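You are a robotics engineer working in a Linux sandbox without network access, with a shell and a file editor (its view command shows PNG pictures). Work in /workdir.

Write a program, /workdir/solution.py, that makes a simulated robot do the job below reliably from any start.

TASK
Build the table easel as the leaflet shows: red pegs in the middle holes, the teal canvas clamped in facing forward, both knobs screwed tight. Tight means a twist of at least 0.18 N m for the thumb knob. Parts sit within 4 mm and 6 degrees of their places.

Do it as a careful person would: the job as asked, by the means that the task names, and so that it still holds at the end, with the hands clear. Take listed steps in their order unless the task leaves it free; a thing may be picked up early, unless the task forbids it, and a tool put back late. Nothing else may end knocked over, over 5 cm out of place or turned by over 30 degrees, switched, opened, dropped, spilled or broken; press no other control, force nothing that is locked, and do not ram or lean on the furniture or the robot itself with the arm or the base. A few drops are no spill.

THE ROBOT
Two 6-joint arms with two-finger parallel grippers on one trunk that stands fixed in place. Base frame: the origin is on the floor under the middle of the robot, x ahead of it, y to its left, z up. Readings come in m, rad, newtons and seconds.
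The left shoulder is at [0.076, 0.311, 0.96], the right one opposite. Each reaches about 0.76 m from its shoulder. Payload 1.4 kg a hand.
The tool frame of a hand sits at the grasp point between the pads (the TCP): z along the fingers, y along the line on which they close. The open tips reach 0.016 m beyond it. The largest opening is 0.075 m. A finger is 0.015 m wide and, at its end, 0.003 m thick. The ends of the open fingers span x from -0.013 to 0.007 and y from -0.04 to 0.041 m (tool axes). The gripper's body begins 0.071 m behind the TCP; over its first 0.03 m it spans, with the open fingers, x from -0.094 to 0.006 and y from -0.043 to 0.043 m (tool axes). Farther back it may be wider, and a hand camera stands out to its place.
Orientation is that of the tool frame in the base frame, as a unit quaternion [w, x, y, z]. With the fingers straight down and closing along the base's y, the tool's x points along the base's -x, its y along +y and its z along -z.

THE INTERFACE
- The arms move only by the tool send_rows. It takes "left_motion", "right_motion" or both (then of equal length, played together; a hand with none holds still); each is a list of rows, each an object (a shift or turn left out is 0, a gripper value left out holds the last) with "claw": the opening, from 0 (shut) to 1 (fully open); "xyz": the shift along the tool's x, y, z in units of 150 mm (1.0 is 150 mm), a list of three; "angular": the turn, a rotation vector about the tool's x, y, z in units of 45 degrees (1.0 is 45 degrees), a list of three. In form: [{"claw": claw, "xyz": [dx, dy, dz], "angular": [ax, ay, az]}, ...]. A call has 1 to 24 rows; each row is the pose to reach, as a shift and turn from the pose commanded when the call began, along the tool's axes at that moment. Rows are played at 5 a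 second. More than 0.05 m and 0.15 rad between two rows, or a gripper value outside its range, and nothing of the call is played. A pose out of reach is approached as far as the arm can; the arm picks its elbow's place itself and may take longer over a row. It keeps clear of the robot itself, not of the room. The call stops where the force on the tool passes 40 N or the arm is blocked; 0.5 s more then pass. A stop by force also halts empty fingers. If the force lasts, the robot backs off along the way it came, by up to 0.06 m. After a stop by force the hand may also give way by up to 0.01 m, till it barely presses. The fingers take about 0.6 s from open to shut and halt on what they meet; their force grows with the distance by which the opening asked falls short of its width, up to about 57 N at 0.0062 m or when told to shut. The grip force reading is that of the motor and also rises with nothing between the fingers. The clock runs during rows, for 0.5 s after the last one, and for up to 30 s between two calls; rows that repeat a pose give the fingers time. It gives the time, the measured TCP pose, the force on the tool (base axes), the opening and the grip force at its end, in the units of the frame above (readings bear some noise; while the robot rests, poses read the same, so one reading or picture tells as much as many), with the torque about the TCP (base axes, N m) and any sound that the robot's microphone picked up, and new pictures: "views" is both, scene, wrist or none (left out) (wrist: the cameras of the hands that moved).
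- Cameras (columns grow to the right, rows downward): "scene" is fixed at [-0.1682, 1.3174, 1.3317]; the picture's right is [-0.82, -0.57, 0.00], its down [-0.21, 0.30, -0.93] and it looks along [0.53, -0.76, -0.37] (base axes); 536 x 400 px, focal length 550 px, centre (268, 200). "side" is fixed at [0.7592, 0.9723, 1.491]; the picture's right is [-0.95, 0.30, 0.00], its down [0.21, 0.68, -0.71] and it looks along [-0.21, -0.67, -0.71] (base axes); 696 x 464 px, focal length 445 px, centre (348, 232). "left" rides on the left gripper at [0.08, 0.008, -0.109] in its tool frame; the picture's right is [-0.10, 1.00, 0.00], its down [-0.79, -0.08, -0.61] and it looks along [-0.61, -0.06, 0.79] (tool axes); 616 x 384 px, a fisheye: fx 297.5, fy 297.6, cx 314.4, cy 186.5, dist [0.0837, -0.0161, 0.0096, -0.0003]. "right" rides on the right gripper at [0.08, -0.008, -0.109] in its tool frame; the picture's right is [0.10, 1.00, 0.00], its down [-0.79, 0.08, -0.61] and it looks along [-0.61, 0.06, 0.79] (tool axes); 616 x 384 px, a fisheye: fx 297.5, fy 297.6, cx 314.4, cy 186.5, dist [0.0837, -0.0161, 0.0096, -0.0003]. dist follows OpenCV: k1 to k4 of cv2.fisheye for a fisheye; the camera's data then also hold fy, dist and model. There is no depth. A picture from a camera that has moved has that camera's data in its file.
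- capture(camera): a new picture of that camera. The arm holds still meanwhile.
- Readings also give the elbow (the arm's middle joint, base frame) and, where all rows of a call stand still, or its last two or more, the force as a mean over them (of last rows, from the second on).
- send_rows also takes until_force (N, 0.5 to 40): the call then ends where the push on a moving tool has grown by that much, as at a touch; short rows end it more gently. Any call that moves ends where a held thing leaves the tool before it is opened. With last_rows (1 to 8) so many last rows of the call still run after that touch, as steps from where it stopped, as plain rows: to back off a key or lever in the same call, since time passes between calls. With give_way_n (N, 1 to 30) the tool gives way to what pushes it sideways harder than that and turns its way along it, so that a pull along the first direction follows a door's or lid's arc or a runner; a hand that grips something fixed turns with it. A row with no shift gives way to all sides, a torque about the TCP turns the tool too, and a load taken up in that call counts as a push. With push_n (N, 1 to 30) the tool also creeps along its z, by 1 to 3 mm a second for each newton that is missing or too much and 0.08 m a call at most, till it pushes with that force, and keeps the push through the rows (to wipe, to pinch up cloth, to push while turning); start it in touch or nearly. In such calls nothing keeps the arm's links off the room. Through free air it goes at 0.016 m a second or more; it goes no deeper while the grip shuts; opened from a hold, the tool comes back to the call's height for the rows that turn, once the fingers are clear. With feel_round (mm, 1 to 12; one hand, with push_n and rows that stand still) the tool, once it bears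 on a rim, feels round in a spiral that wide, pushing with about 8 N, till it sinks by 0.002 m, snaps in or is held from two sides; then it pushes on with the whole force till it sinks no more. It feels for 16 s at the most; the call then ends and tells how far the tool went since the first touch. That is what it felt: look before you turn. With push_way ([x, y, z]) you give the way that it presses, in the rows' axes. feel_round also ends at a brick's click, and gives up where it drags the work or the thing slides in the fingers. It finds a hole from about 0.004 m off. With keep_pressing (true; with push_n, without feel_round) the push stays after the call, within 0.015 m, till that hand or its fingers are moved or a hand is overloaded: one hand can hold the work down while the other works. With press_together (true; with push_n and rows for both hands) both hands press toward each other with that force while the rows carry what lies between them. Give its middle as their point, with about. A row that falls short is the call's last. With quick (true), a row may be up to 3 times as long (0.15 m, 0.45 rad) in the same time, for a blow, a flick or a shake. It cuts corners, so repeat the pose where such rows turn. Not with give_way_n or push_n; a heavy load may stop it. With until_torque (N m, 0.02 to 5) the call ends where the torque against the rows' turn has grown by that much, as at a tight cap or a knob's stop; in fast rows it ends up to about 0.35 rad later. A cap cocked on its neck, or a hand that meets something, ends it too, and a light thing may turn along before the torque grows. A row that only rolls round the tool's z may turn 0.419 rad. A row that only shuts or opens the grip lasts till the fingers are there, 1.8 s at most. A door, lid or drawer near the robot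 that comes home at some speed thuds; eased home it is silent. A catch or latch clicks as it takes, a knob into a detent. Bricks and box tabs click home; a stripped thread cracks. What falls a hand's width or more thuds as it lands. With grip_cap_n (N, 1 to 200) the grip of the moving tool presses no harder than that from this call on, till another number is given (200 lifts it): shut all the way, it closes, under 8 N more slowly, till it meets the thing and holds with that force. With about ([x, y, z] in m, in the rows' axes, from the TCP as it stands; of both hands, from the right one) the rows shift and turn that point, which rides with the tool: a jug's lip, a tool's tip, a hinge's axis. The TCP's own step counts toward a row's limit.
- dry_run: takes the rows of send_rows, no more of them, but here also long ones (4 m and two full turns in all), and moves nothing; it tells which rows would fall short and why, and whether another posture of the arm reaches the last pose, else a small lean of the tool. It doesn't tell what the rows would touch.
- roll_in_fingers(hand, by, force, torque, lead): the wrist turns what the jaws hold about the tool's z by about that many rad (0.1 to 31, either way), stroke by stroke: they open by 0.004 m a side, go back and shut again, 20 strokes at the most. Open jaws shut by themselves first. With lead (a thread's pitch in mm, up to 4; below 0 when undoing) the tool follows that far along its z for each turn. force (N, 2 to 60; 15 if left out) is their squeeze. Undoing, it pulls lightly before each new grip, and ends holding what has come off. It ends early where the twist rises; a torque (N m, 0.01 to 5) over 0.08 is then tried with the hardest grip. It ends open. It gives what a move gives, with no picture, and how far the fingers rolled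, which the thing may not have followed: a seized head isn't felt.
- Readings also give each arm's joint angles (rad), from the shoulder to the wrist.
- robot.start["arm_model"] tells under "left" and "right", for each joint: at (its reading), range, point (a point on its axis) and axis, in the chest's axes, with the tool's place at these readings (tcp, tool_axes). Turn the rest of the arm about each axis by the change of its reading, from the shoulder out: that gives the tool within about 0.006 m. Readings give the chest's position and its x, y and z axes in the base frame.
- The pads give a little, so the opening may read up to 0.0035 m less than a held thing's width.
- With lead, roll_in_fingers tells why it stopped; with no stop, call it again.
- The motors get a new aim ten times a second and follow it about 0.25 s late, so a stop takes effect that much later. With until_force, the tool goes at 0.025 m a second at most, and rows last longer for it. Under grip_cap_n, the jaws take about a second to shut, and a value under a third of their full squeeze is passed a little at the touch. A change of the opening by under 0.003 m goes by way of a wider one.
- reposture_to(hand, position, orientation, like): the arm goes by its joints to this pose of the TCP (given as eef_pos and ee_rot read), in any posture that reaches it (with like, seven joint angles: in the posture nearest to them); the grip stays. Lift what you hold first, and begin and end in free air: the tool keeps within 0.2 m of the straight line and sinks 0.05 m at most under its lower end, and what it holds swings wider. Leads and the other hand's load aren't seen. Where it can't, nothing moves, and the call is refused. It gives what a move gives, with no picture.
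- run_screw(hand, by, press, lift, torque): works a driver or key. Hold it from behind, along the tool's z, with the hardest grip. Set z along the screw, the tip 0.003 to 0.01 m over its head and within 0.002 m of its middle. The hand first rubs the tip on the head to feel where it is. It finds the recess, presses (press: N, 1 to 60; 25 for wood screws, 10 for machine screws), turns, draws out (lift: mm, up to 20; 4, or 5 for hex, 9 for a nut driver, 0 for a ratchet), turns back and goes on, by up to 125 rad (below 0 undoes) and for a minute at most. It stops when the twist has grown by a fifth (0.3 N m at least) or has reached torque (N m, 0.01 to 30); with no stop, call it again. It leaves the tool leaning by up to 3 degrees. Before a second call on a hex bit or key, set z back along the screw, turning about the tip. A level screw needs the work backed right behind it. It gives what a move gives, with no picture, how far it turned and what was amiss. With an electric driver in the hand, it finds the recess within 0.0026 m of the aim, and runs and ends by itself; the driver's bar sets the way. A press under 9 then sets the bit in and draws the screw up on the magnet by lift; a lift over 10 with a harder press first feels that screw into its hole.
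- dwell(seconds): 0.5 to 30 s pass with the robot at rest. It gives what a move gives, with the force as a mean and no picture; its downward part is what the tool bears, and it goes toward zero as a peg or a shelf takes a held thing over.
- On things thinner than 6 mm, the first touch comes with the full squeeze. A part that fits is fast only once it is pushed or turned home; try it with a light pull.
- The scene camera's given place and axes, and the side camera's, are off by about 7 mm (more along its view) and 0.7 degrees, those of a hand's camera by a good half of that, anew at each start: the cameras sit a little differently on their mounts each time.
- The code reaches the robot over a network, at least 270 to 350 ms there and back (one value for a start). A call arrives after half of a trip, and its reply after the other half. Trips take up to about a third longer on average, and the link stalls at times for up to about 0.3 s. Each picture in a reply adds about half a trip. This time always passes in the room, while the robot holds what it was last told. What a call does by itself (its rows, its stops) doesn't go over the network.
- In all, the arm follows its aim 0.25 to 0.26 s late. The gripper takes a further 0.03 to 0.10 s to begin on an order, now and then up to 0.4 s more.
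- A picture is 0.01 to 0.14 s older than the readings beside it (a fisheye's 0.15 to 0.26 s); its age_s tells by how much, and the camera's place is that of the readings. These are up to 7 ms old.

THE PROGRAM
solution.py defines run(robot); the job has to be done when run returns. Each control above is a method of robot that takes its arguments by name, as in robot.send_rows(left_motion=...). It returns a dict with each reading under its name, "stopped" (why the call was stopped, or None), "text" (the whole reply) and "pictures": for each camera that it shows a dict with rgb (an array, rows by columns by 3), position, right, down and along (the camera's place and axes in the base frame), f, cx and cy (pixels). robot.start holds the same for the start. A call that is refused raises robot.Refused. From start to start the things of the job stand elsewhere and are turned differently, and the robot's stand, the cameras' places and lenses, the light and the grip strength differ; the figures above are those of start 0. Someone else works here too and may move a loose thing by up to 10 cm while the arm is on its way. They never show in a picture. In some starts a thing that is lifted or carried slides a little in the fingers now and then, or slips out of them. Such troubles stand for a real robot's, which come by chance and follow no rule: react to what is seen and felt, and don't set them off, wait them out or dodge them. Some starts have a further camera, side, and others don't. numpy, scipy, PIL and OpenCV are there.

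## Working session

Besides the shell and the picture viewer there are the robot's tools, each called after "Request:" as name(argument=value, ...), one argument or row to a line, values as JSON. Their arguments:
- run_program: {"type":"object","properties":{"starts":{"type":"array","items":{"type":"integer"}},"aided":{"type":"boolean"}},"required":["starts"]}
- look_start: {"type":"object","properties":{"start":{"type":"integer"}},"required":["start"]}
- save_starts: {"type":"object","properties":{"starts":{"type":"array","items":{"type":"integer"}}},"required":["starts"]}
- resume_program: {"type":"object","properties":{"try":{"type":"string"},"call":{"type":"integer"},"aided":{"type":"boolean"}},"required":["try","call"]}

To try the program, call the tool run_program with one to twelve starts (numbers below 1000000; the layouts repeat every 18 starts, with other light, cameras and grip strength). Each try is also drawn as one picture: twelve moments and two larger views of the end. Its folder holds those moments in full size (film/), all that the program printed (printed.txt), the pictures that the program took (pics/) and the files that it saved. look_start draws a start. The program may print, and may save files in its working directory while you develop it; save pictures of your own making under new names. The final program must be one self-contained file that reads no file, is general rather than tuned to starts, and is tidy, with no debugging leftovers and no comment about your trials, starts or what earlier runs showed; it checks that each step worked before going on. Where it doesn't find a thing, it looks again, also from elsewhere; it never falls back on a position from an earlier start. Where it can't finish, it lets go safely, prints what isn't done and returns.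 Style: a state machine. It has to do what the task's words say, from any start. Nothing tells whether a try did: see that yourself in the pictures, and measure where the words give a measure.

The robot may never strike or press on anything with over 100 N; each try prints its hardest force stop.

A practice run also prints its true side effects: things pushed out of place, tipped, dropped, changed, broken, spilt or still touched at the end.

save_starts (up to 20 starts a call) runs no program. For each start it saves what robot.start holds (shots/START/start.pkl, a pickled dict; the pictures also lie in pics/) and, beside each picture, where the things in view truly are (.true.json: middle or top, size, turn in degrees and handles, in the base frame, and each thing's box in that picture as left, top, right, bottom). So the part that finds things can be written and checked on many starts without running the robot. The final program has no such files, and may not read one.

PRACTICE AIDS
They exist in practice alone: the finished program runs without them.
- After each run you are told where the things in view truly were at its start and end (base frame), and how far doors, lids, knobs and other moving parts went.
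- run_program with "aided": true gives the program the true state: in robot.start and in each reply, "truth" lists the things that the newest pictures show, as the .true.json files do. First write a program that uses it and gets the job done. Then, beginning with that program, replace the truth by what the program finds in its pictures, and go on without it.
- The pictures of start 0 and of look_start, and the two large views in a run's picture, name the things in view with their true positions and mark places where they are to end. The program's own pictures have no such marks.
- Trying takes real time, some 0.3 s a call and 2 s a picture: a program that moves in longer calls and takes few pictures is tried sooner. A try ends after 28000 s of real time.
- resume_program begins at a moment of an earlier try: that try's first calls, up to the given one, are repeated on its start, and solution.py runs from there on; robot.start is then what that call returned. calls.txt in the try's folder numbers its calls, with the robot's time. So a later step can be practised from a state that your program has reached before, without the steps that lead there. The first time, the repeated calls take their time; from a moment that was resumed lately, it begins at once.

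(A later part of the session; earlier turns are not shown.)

```bash
cd /workdir && cat src/f_motion.py
```

```text
from e_belief import *

# ---------------------------------------------------------------- keeping clear

FAR = 0.03
TRAVEL_GAP = 0.018
LINK_RADIUS = 0.042


class Trouble(Exception):
    """A step did not work; the text says what was seen or felt."""


class Stopped(Trouble):
    """A move ended early: on a force, on a torque or because the arm was blocked."""


class Unsuited(Trouble):
    """The easel does not stand well for a step."""


def link_balls(places, ways):
    """Centres of balls that cover an arm: upper arm, bent forearm, wrist and the motor that stands out from it."""
    shares, hump = np.linspace(0, 1, 6)[:, None], vec(0, 0.1, 0.13, 0.09, 0.045, 0)[:, None]
    upper, fore = (places[..., k, None, :] * (1 - shares) + places[..., k + 1, None, :] * shares for k in (1, 2))
    fore = fore + hump * np.cross(places[..., 3:4, :] - places[..., 2:3, :], ways[..., 2:3, :])
    wrist = places[..., 4:5, :] + vec(0, 0.067)[:, None] * ways[..., 4:5, :]
    return np.concatenate([upper[..., 1:5, :], fore, wrist], -2)


def lowest(shape, poses):
    """How far the shape keeps above the table at each pose."""
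    return (poses[:, 2, :3] @ shape.corners.T).min(1) + poses[:, 2, 3] - TABLE_Z


def hand_gaps(poses, opening, obstacles, on_table=False):
    """The least gap, up to FAR, of a hand at each of these poses. With on_table, the fingertips
    may come down to the table."""
    fingers = jaws(round(opening * 1000))
    gaps = [lowest(PALM, poses), lowest(CAMERA, poses), np.full(len(poses), FAR)]
    tips = lowest(fingers, poses)
    gaps.append(np.where(tips > -0.0015, FAR, tips) if on_table else tips)
    gaps += [shape_gap(shape, poses, still, T, FAR)
             for shape in (fingers, PALM, CAMERA) for still, T in obstacles]
    return np.min(gaps, axis=0)


class Room:
    """What an arm has to keep clear of, with its opening and its load as (shape, pose in the
    tool)."""

    def __init__(self, arm, opening, obstacles, load=None, other=None):
        self.arm, self.opening, self.load = arm, opening, load
        self.obstacles, self.other = list(obstacles), other

    def gaps(self, Q, on_table=False):
        """The least gap, up to FAR, at each of these joint readings. With on_table, the
        fingertips and the load may come down to the table."""
        poses, *joints = self.arm.links(np.atleast_2d(Q))
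        balls, trunk = link_balls(*joints), [(TRUNK, np.eye(4))]
        gaps = [hand_gaps(poses, self.opening, self.obstacles + trunk, on_table)]
        moving = [(shape, poses) for shape in (jaws(round(self.opening * 1000)), PALM, CAMERA)]
        if self.load:
            shape, where = self.load[0], poses @ self.load[1]
            moving.append((shape, where))
            gaps += [shape_gap(shape, where, still, T, FAR) for still, T in self.obstacles + trunk]
            gaps += [] if on_table else [lowest(shape, where)]
        for still, T in self.obstacles:
            gaps.append(still.gap(apply(inv(T), balls), FAR + LINK_RADIUS).min(1) - LINK_RADIUS)
        if self.other:
            gaps += self.gaps_to_other_arm(moving, balls)
        return np.min(gaps, axis=0)

    def gaps_to_other_arm(self, moving, balls):
        extra = 0.012
        T, *joints = self.other.links(self.other.q)
        theirs, reach = link_balls(*joints), FAR + LINK_RADIUS + extra
        gaps = [np.linalg.norm(balls[:, :, None] - theirs, axis=3).min((1, 2)) - 2 * LINK_RADIUS]
        for shape, where in moving:
            local = (theirs - where[:, None, :3, 3]) @ where[:, :3, :3]
            gaps.append(shape.gap(local, reach).min(1) - LINK_RADIUS)
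        for still in (jaws(round(self.other.opening * 1000)), PALM, CAMERA):
            gaps.append(still.gap(apply(inv(T), balls), reach).min(1) - LINK_RADIUS)
            gaps += [shape_gap(shape, where, still, T, FAR + extra) for shape, where in moving]
        return [gap - extra for gap in gaps]

    def route(self, start, goal, random, patience):
        """Waypoints of a clear way between two postures, or None. Two trees of ways grow from
        the ends; near the ends, the way may be as tight as they are."""
        ends, widening = np.minimum(self.gaps([start, goal]) - 0.002, TRAVEL_GAP), 0.25

        def advance(a, b):
            """How far from a toward b the way is clear."""
            Q = np.linspace(a, b, 2 + int(joint_way(a, b) / 0.010))
            needed = np.minimum(np.minimum(ends[0] + widening * joint_way(Q, start),
                                           ends[1] + widening * joint_way(Q, goal)), TRAVEL_GAP)
            for first in range(1, len(Q), 16):
                tight = np.flatnonzero(self.gaps(Q[first:first + 16]) < needed[first:first + 16])
                if len(tight):
                    return Q[max(first + tight[0] - 2, 0)]
            return b

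        if advance(start, goal) is goal:
            return [start, goal]
        trees = [[start]], [[goal]]
        for attempt in range(patience):
            mine, theirs = trees[attempt % 2], trees[1 - attempt % 2]
            widening = 0.25 / (1 + attempt / 40)
            way = mine[random.integers(len(mine)) * (random.random() < 0.7)]
            via = advance(way[-1], self.waypoint(way[-1], theirs[0][0], attempt, random))
            if joint_way(via, way[-1]) < 0.015:
                continue
            mine.append(way + [via])
            for rest in (theirs[0], min(theirs, key=lambda w: joint_way(w[-1], via)))[len(theirs) == 1:]:
                if advance(via, rest[-1]) is rest[-1]:
                    way = mine[-1] + rest[::-1]
                    way, k = way[::-1] if attempt % 2 else way, 1
                    while k < len(way) - 1:
                        if advance(way[k - 1], way[k + 1]) is way[k + 1]:
                            del way[k]
                        else:
                            k += 1
                    return way
        return None

    def waypoint(self, near, far, attempt, random):
        """A posture worth trying on the way: raised, drawn back, and more random as attempts fail."""
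        wild = min(attempt / 60, 1) * random.random()
        q = near + random.uniform(0, 0.6) ** 2 * (far - near) * (random.random() > wild)
        T = forward(self.arm.hand, q + random.normal(0, 0.02 + 0.3 * wild ** 2, 6))
        inward = unit((arm_base(self.arm.hand) - T[:3, 3]) * vec(1, 1, 0))
        T = moved(T, random.uniform(0, 0.4) ** 2 * EZ + random.uniform(0, 0.33) ** 2 * inward
                  - random.uniform(0, 0.3) ** 2 * T[:3, 2] + random.normal(0, 0.06 * wild, 3))
        return np.clip(inverse(self.arm.hand, T)[0], JOINT_LOW + vec(1, 1, 3, 1, 1, 1) / 10, JOINT_HIGH - 0.1)


def joint_way(a, b):
    """About how far the hand's farthest point travels between two postures."""
    return np.linalg.norm((a - b) * vec(0.55, 0.5, 0.4, 0.28, 0.22, 0.14), axis=-1)


# ---------------------------------------------------------------- moving the arms

# How far a joint's command has to lead before friction lets the joint follow.
STICTION = vec(4, 17, 13, 13, 10, 7) * 1e-3
SHAKE = STICTION * vec(1, 1, -1, 1, 1, 1)
STIFFNESS = vec(80, 80, 80, 10, 10, 10)
DROOP = vec(0, 1.5, 3.3, -1, 0, 0) * 1e-3
WEIGHT = {"upright": 0.4, "ledge": 1.1, "canvas": 0.6, "clamp": 0.5, "rail": 0.2}


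def tool_reading(reply, hand):
    w, x, y, z = reply[hand + "_ee_rot"]
    return pose(Rotation.from_quat([x, y, z, w]).as_matrix(), reply[hand + "_eef_pos"])


def give(arm, Q, force, point):
    """By how much the commands must lead the joints for a point of the tool to exert this force."""
    T, places, ways = arm.links(Q)
    levers = (T[..., :3, :] @ np.r_[point, 1])[..., None, :] - places
    return (ways * np.cross(levers, force)).sum(-1) / STIFFNESS


def shaken(Q, strength):
    """These postures with a small shake added, which keeps the joints from sticking."""
    return Q + (strength * (-1) ** np.arange(len(Q)))[:, None] * SHAKE


class Driver:
    """Moves the arms and takes pictures, and keeps the belief's readings up to date."""

    def __init__(self, robot):
        self.robot, start = robot, robot.start
        self.belief = Belief({hand: inv(tool_reading(start, hand)) @ camera_pose(start["pictures"][hand])
                              for hand in HANDS})
        self.arms = self.belief.arms
        self.read(start)
        for hand, arm in self.arms.items():
            arm.command, arm.lens = tool_reading(start, hand), Lens(start["pictures"][hand])
            arm.aim = arm.q

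    def other(self, arm):
        return next(a for a in self.arms.values() if a is not arm)

    def read(self, reply):
        self.reply = reply
        for hand, arm in self.arms.items():
            self.belief.arm_moved(arm, inverse(hand, tool_reading(reply, hand))[0])
            arm.opening = reply[hand + "_opening"]
            arm.force = np.array(reply[hand + "_contact_force"], float)
        return reply

    def picture(self, arm):
        shot = self.robot.capture(camera=arm.hand)["pictures"][arm.hand]
        view = View(self.arms, arm.hand, shot)
        arm.table_colour = view.table_colour
        return view

    def room(self, arm, opening=None):
        """The arm's surroundings as they are believed to be now."""
        held = self.belief.held(arm)
        return Room(arm, arm.opening if opening is None else opening, self.belief.placed(without=[held]),
                    held and (held.shape, held.local), self.other(arm))

    def send(self, arm, poses, opening=None, **options):
        """Command these poses, one per row."""
        for first in range(0, len(poses), 24):
            rows = []
            for T in poses[first:first + 24]:
                step = inv(arm.command) @ T
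                rows.append({"xyz": (step[:3, 3] / 0.15).tolist(),
                             "angular": (rotvec(step) / (np.pi / 4)).tolist()})
                if opening is not None:
                    rows[-1]["claw"] = float(np.clip(opening / FULL_OPENING, 0, 1))
            reply = self.read(self.robot.send_rows(**{arm.hand + "_motion": rows}, **options))
            arm.command = T
            held = self.belief.held(arm)
            stop = reply["stopped"] or "out of reach" in reply["text"] and "the arm fell short of its way"
            if stop:
                self.resume(arm, reply)
            if held and opening is None and arm.opening < 0.004:
                raise Trouble(f"the jaws are empty: the {held.kind} has slipped out")
            if stop:
                raise Stopped(stop.split(";")[0])
        return reply

    def resume(self, arm, reply):
        """After a call that ended where it liked, command the pose at which the tool rests."""
        arm.command, arm.aim = tool_reading(reply, arm.hand), arm.q
        try:
            self.read(self.robot.reposture_to(hand=arm.hand, position=list(reply[arm.hand + "_eef_pos"]),
                                              orientation=list(reply[arm.hand + "_ee_rot"])))
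        except self.robot.Refused:
            pass

    def play(self, arm, Q, **options):
        """Command these joint readings, one per row; steps that are too long are divided."""
        Q, held = np.array(Q) + arm.bias - DROOP, self.belief.held(arm)
        if held:
            Q += give(arm, Q, WEIGHT.get(held.kind, 0.0) * EZ, apply(held.local, held.shape.middle))
        Q = np.clip(Q, JOINT_LOW - 0.02, JOINT_HIGH + 0.02)
        poses, last = [], arm.command
        for T in forward(arm.hand, Q):
            distance, angle = apart(last, T)
            n = 1 + int(max(distance / 0.048, angle / 0.145))
            poses += [blend(last, T, (k + 1) / n) for k in range(n)]
            last = T
        return self.send(arm, poses, **options)

    def paced(self, arm, way, speed):
        """Postures along these waypoints, one per row, at up to this speed and gently at the ends."""
        Q = np.vstack([np.linspace(a, b, 2 + int(joint_way(a, b) / 0.004)) for a, b in zip(way, way[1:])])
        T = forward(arm.hand, Q)
        cosines = (np.einsum("nij,nij->n", T[1:, :3, :3], T[:-1, :3, :3]) - 1) / 2
        rows = np.max([np.linalg.norm(np.diff(T[:, :3, 3], axis=0), axis=1) / (0.2 * speed),
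                       np.arccos(np.clip(cosines, -1, 1)) / min(0.13, speed),
                       np.abs(np.diff(Q[:, 2])) / np.clip(0.15 * Q[1:, 2], 0.04, 0.2)], axis=0)
        rows = np.r_[0, np.cumsum(rows + 1e-9)]
        n = int(rows[-1] + 2.5)
        steps = np.minimum(np.minimum(np.arange(1, n + 1), np.arange(n, 0, -1)) / 2.5, 1)
        at = np.cumsum(steps) / steps.sum() * rows[-1]
        return np.column_stack([np.interp(at, rows, joint) for joint in Q.T])

    def follow(self, arm, way, speed, **options):
        """Go along the waypoints, leading each joint by its friction."""
        Q = self.paced(arm, way, speed)
        lead, leads = np.zeros(6), []
        for step in np.diff(np.vstack([way[0], Q]), axis=0):
            lead = np.clip(lead + 4 * step, -0.7 * STICTION, 0.7 * STICTION)
            leads.append(lead)
        arm.aim = way[-1]
        return self.play(arm, np.vstack([Q + leads, Q[-1] + lead]), **options)

    def travel(self, arm, goal, speed=0.2, opening=None, patience=400):
        """Go to a posture along a clear way. If the arm is stopped, it steps back and tries
        once more, slowly."""
        widest = None if opening is None else max(opening, arm.opening)
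        for last_try in (False, True):
            way = self.room(arm, opening=widest).route(arm.q, goal, self.belief.random, patience)
            if way is None:
                raise Trouble(f"no clear way for the {arm.hand} arm")
            arm.bias, arm.rests = np.zeros(6), 0
            try:
                self.follow(arm, way, 0.08 if last_try else speed, opening=opening)
                return
            except Stopped:
                Q = np.vstack([way[0], self.paced(arm, way, 0.1)])
                here = np.argmin(joint_way(Q, arm.q))
                self.follow(arm, [arm.q, *Q[max(here - 4, 0):here + 1][::-1]], 0.08)
                if last_try:
                    raise

    def straight(self, arm, start, goal, count=None):
        """Postures that take the tool along a straight line."""
        count = count or 2 + int(apart(start, goal)[0] / 0.01)
        return arm.solve(np.array([blend(start, goal, s) for s in np.linspace(0, 1, count)]))[0]

    def line(self, arm, goal, speed=0.06, **options):
        return self.follow(arm, self.straight(arm, arm.tool(), goal), speed, **options)

    def glide(self, arm, goal, step=0.002, shake=1.3, push=None, **options):
        """Go straight to the goal in small, shaken steps, so that friction leaves little of a
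        miss. push is a force and the point of the tool that is to exert it."""
        start = arm.tool(arm.aim)
        distance, angle = apart(start, goal)
        Q = self.straight(arm, start, goal, 2 + int(max(distance / step, angle / 0.02)))[1:]
        arm.aim, tail = Q[-1], shake * vec(1, 1, 0.9, 0.75, 0.55, 0)
        Q = shaken(np.vstack([Q, np.tile(Q[-1], (6, 1))]), np.r_[np.full(len(Q), shake), tail])
        return self.play(arm, Q + (give(arm, Q, *push) if push else 0), **options)

    def hover(self, arm, goal, step=0.004):
        """Glide to a goal in free air, and make up from then on for the sag that shows there."""
        self.glide(arm, goal, step)
        arm.rests = min(arm.rests + 1, 4)
        arm.bias = arm.bias + (arm.aim - arm.q) / (arm.rests + 0.7)

    def relax(self, arm):
        """Stop pressing on whatever the tool touches."""
        arm.aim = arm.q
        self.play(arm, [arm.q, arm.q])

    def jaws_to(self, arm, opening, **options):
        return self.send(arm, [arm.command] * 2, opening, **options)
```

```bash
cd /workdir && cat src/j_hands.py
```

```text
from i_stand import *

# ---------------------------------------------------------------- handling parts

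ON_TABLE = vec(0.002, 0.002, 2e-4, 1e-3, 1e-3, 0.02)
IN_HAND = vec(0.0015, 0.0005, 0.0015, 0.012, 0.03, 0.012)
BUMPED = vec(0.001, 0.001, 0, 0, 0, 0.008)
LOST = 2
LIGHT = ("upright", "peg", "ledge", "clamp", "rail", "knob", "cup")


def table_points(belief, region):
    x, y = np.meshgrid(np.linspace(*region[:2], 16), np.linspace(*region[2:], 20))
    points = np.column_stack([x.ravel(), y.ravel(), np.full(x.size, TABLE_Z + 0.015)])
    return points[belief.table.depth(points) < 0] if belief.table else points


class Hands(Driver):
    """Looks at parts, picks them up, sets them down and slides the easel."""

    def __init__(self, robot):
        super().__init__(robot)
        self.planner, self.views = Planner(self.belief), {}

    def look(self, arm, needed=None):
        """Take a picture, or two if nothing fits the first, and learn where the things near the
        camera are. Tells how well the needed body fits."""
        for _ in range(2):
            view = self.views[arm] = self.picture(arm)
            eye = self.belief.camera(view)[:3, 3]
            near = [b for b in self.belief.bodies if b is needed or norm(b.middle - eye) < 0.25 + 2 * b.shape.radius]
            fits = self.belief.observe(view, sorted(near, key=lambda b: (b.kind != "foot", -b.shape.radius)), needed)
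            self.seen(arm, view, fits)  #D
            telling = [fit.quality for fit in fits.values() if fit.lines > 15]
            if len(telling) < 2 or np.median(telling) > NO_FIT:
                break
        return fits.get(needed)

    def lose(self, body, text):
        body.missed = LOST
        raise Trouble(f"the {body.kind} {text}")

    def cover(self, points, count, earlier=()):
        """Take up to so many pictures that between them show these points on the table, above
        all those that the earlier views do not show."""
        views, wanted, random = [], np.ones(len(points)), self.belief.random
        placed = self.belief.placed(self.arms.values())
        for view in earlier:
            wanted *= 1 - 0.7 * shown(self.arms[view.hand], view.q, points, placed)
        enough = 0.12 * wanted.sum()
        for _ in range(count if len(points) else 0):
            options = []
            for arm in self.arms.values():
                room = self.room(arm)
                room.other = None
                for target in random.choice(points, 4, p=wanted / wanted.sum()):
                    options += [(shown(arm, q, points, placed), arm, q)
                                for q in vantages(arm, target, room, (0.17, 0.42), random)[:8]]
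            for shows, arm, q in sorted(options, key=lambda option: -option[0] @ wanted)[:3]:
                try:
                    self.park(self.other(arm))
                    self.travel(arm, q, opening=None if self.belief.held(arm) else FULL_OPENING, patience=60)
                except Trouble:
                    continue
                self.look(arm)
                views.append(self.views[arm])
                wanted *= 1 - 0.9 * shows
                break
            if len(views) > 1 and wanted.sum() < enough:
                break
        return views

    def watch(self, arm, points, bodies, lines=(), shunned=()):
        """Bring the arm's camera to a good look at two bodies, clear of the poses that the other
        hand is to go through. Tells whether it could."""
        other, room = self.other(arm), self.room(arm, FULL_OPENING)
        held = self.belief.held(other)
        room.obstacles += [(shape, T) for T in lines for shape in (jaws(40), PALM, CAMERA)]
        room.obstacles += [(held.shape, T @ held.local) for T in lines if held]
        postures = best_vantages(self.belief, arm, other, points, bodies, room)
        for q in [q for q in postures if all(joint_way(q, old) > 0.12 for old in shunned)][:6]:
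            try:
                self.travel(arm, q, opening=None if self.belief.held(arm) else FULL_OPENING, patience=40)
                return True
            except Trouble:
                pass
        return False

    def views_of(self, arm, bodies, point, count=2):
        """Look at two bodies, near this point, from up to so many sides."""
        views = []
        for _ in range(count):
            if self.watch(arm, [point], bodies, shunned=[view.q for view in views]):
                self.look(arm, bodies[1])
                views.append(self.views[arm])
        return views

    def park(self, arm):
        """Take the arm out to its side; if the other arm is in the way, that one goes first."""
        if joint_way(arm.q, parked(arm)) < 0.03:
            return
        try:
            self.travel(arm, parked(arm), patience=120)
        except Trouble:
            self.travel(self.other(arm), parked(self.other(arm)))
            self.travel(arm, parked(arm))

    def go(self, arm, T, **options):
        """Travel to a pose of the tool; the other arm makes way if it has to."""
        q = arm.solve(T)[0]
        alone = self.room(arm, FULL_OPENING)
        alone.obstacles = []
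        way = np.linspace(arm.q, q, 12)
        near_other = alone.gaps(way, True)
        alone.other = None
        if (near_other < alone.gaps(way, True)).any():
            self.park(self.other(arm))
        self.travel(arm, q, **options)

    def withdraw(self, arm, up=EZ):
        """Take the hand straight away from the things round it."""
        T, room, best = arm.tool(), self.room(arm), None
        x, z = T[:3, 0], T[:3, 2]
        for way in (up, up - z, -z, x - z, -x - z, x, -x, 0.4 * x - z, -0.4 * x - z):
            for length in (0.03, 0.05):
                goal = moved(T, unit(way) * length)
                Q, spare = arm.solve(np.array([blend(T, goal, s) for s in np.linspace(0, 1, 8)]))
                gaps = room.gaps(Q, True)
                worth = (min(room.gaps(Q[-1])[0], 0.02) + 3 * min(gaps.min() - min(gaps[0], 0.004), 0)
                         + 0.1 * min(spare.min() - 0.03, 0) - 0.05 * length)
                if best is None or worth > best[0]:
                    best = worth, goal
        arm.bias = np.zeros(6)
        self.line(arm, best[1], 0.05)

    def widest_opening(self, arm, q, width):
        """How far the jaws may open round something this wide, in this posture."""
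        options = [opening_for(width, side) for side in (0.013, 0.010, 0.007)]
        gaps = [min(self.room(arm, o).gaps(q, True)[0], 0.008) for o in options]
        return options[np.argmax(np.round(gaps, 3))]

    def has_moved(self, body, view):
        """Whether the view shows a lying body plainly better somewhere else nearby; if so, it is put there."""
        belief, (x, y, _), reach = self.belief, body.middle, 0.11 + body.shape.radius
        with belief.lacking([body]):
            T = find(belief, [view], body.kind, (x - reach, x + reach, y - reach, y + reach))
            if T is None or norm(apply(T, body.shape.middle) - body.middle) < 0.008:
                return False
            there, here = (support(belief, [view], body.kind, at, rest_doubt(body.kind, at)) for at in (T, body.pose))
        print("  moved?", body.kind, there, here, T[:3, 3] * 1e3)  #D
        if there[0] / (there[1] + 3) < max(here[0] / (here[1] + 3) + 0.12, GOOD_FIT):
            return False
        belief.put(body, None, T, rest_doubt(body.kind, T))
        learn_from(belief, [view], body)
        body.missed = 0
        return True

    def confirm(self, arm, body, least):
        """Look whether a body still lies where it did."""
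        block = self.belief.block_under(body) if body.kind == "canvas" else None
        fit = self.look(arm, block or body)
        if fit.lines > 10 and fit.quality < 0.75 and body.parent is None and body.kind in LIGHT:
            if self.has_moved(body, self.views[arm]):
                raise Trouble(f"the {body.kind} has been moved")
        if fit.lines > 10 and fit.quality < least:
            self.lose(block or body, "is not where it was")
        return fit.quality

    def grip(self, body, hold, way=EZ):
        """Take hold of a body where it is, coming in against this way."""
        arm, belief = hold.arm, self.belief
        if body.parent is None:
            belief.loosen(body, ON_TABLE * vec(1, 1, 0, 0, 0, 1))
        opening = self.widest_opening(arm, arm.solve(body.pose @ hold.T)[0], hold.opening(0))
        self.go(arm, moved(body.pose @ hold.T, LIFT * way), opening=opening)
        quality = self.confirm(arm, body, NO_FIT)
        self.hover(arm, moved(body.pose @ hold.T, 0.018 * way))
        self.confirm(arm, body, FAIR_FIT if quality < FAIR_FIT else 0.0)
        self.close_on(body, hold.arm, hold.T, hold.grasp.width, hold.skew)
        slid = (inv(body.pose @ hold.T) @ arm.tool())[:3, 3] * vec(1, 0, 1)
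        belief.put(body, arm, arm.tool() @ inv(hold.grasp.T @ shift(*slid)), np.zeros(6))
        belief.loosen(body, IN_HAND, arm.tool())
        belief.loosen(body, (0, 0, 0, 0, 0, hold.skew / 3), shift(*arm.tool()[:3, 3]))

    def close_on(self, body, arm, tool, width, skew=0.0):
        """Glide to this pose on the body and shut the jaws; they have to meet it at this width."""
        for _ in range(3):
            self.glide(arm, body.pose @ tool, 0.004)
            miss = apart(arm.tool(), body.pose @ tool)[0]
            if miss < 0.002:
                break
        print("  grip miss", delta(body.pose @ tool, arm.tool()))  #D
        if miss > 0.006:
            raise Trouble(f"the fingers stop {miss * 1000:.0f} mm from their place on the {body.kind}")
        before = arm.opening
        self.jaws_to(arm, 0.0)
        shut = arm.opening
        print("  opening %.1f" % (shut * 1e3))  #D
        if not -0.004 < shut - width < 0.002 + 0.015 * abs(skew):
            self.jaws_to(arm, before)
            self.lose(body, f"should hold the jaws {width * 1000:.0f} mm apart, but they shut to {shut * 1000:.0f} mm")

    def pick(self, body, hold):
        """Grip a body and lift it. The canvas takes its block along as it turns into the jaws."""
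        block = self.belief.block_under(body) if body.kind == "canvas" else None
        offset = block and inv(body.pose) @ block.pose
        self.grip(body, hold)
        if block:
            self.belief.put(block, None, laid_flat(block, body.pose @ offset), ON_TABLE * vec(2, 2, 1, 1, 1, 3))
        before = body.local  #D
        start = hold.arm.tool()
        self.line(hold.arm, moved(start, LIFT * EZ))
        fit = self.look(hold.arm, body)
        print("  in hand change", delta(before, body.local))  #D
        if fit.lines > 25 and fit.quality < NO_FIT + 0.1:
            self.glide(hold.arm, start, 0.004)
            self.let_go(body, None, body.last_rest, ON_TABLE)
            self.withdraw(hold.arm)
            self.lose(body, "does not sit in the fingers as it should")

    def as_held(self, body):
        """The hold in which the body now truly sits."""
        return Hold(body.parent, Grasp(inv(body.local), body.parent.opening + 0.001, 0.0), np.eye(4), 1.0)

    def let_go(self, body, parent, T, doubt):
        arm = body.parent
        self.relax(arm)
        self.belief.put(body, parent, T, doubt)
        self.jaws_to(arm, self.widest_opening(arm, arm.q, arm.opening))
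        arm.bias = np.zeros(6)

    def set_down(self, body, spot):
        arm, grasp = body.parent, self.as_held(body).grasp
        tools = [moved(spot, rise * EZ) @ hold.T for rise in (0, 0.003, 0.006)
                 for hold in self.planner.picks(body, moved(spot, rise * EZ), choices=[grasp], arms=[arm])
                 if abs((spot @ hold.T)[2, 1]) < 0.2]
        if not tools:
            raise Trouble(f"the {body.kind} cannot be set down as it is held")
        self.go(arm, moved(tools[0], 0.03 * EZ), speed=0.15)
        self.look(arm, body)
        self.hover(arm, moved(tools[0], 0.008 * EZ))
        self.glide(arm, moved(tools[0], -0.002 * EZ))
        self.let_go(body, None, laid_flat(body, body.pose), ON_TABLE)
        self.withdraw(arm)
        fit = self.look(arm, body)
        if fit.lines > 10 and fit.quality < NO_FIT:
            body.missed = LOST

    def drag(self, foot, hold, T):
        """Move the held foot toward T, and pull the harder next time the more it lags. Tells the lag."""
        arm = hold.arm
        self.follow(arm, self.straight(arm, arm.tool(arm.aim), T @ hold.T, 4), 0.06)
        arm.bias = arm.bias + 0.7 * np.clip(arm.aim - arm.q, -0.04, 0.04)
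        print("  slid", delta(T, foot.pose), arm.bias * 1e3)  #D
        return apart(T, foot.pose)[0]

    def slide(self, foot, hold, path):
        """Take hold of the easel's foot and slide it along the table through these poses."""
        arm = hold.arm
        self.park(self.other(arm))
        self.grip(foot, hold)
        try:
            for T in path[1:] + path[-1:]:
                if not any(self.drag(foot, hold, T) < 0.013 for _ in range(3)):
                    break
        finally:
            self.let_go(foot, None, laid_flat(foot, foot.pose), ON_TABLE * vec(2, 2, 1, 1, 1, 2))
        self.withdraw(arm)
        self.look(arm, foot)
        print("  easel at", delta(path[-1], foot.pose))  #D
```

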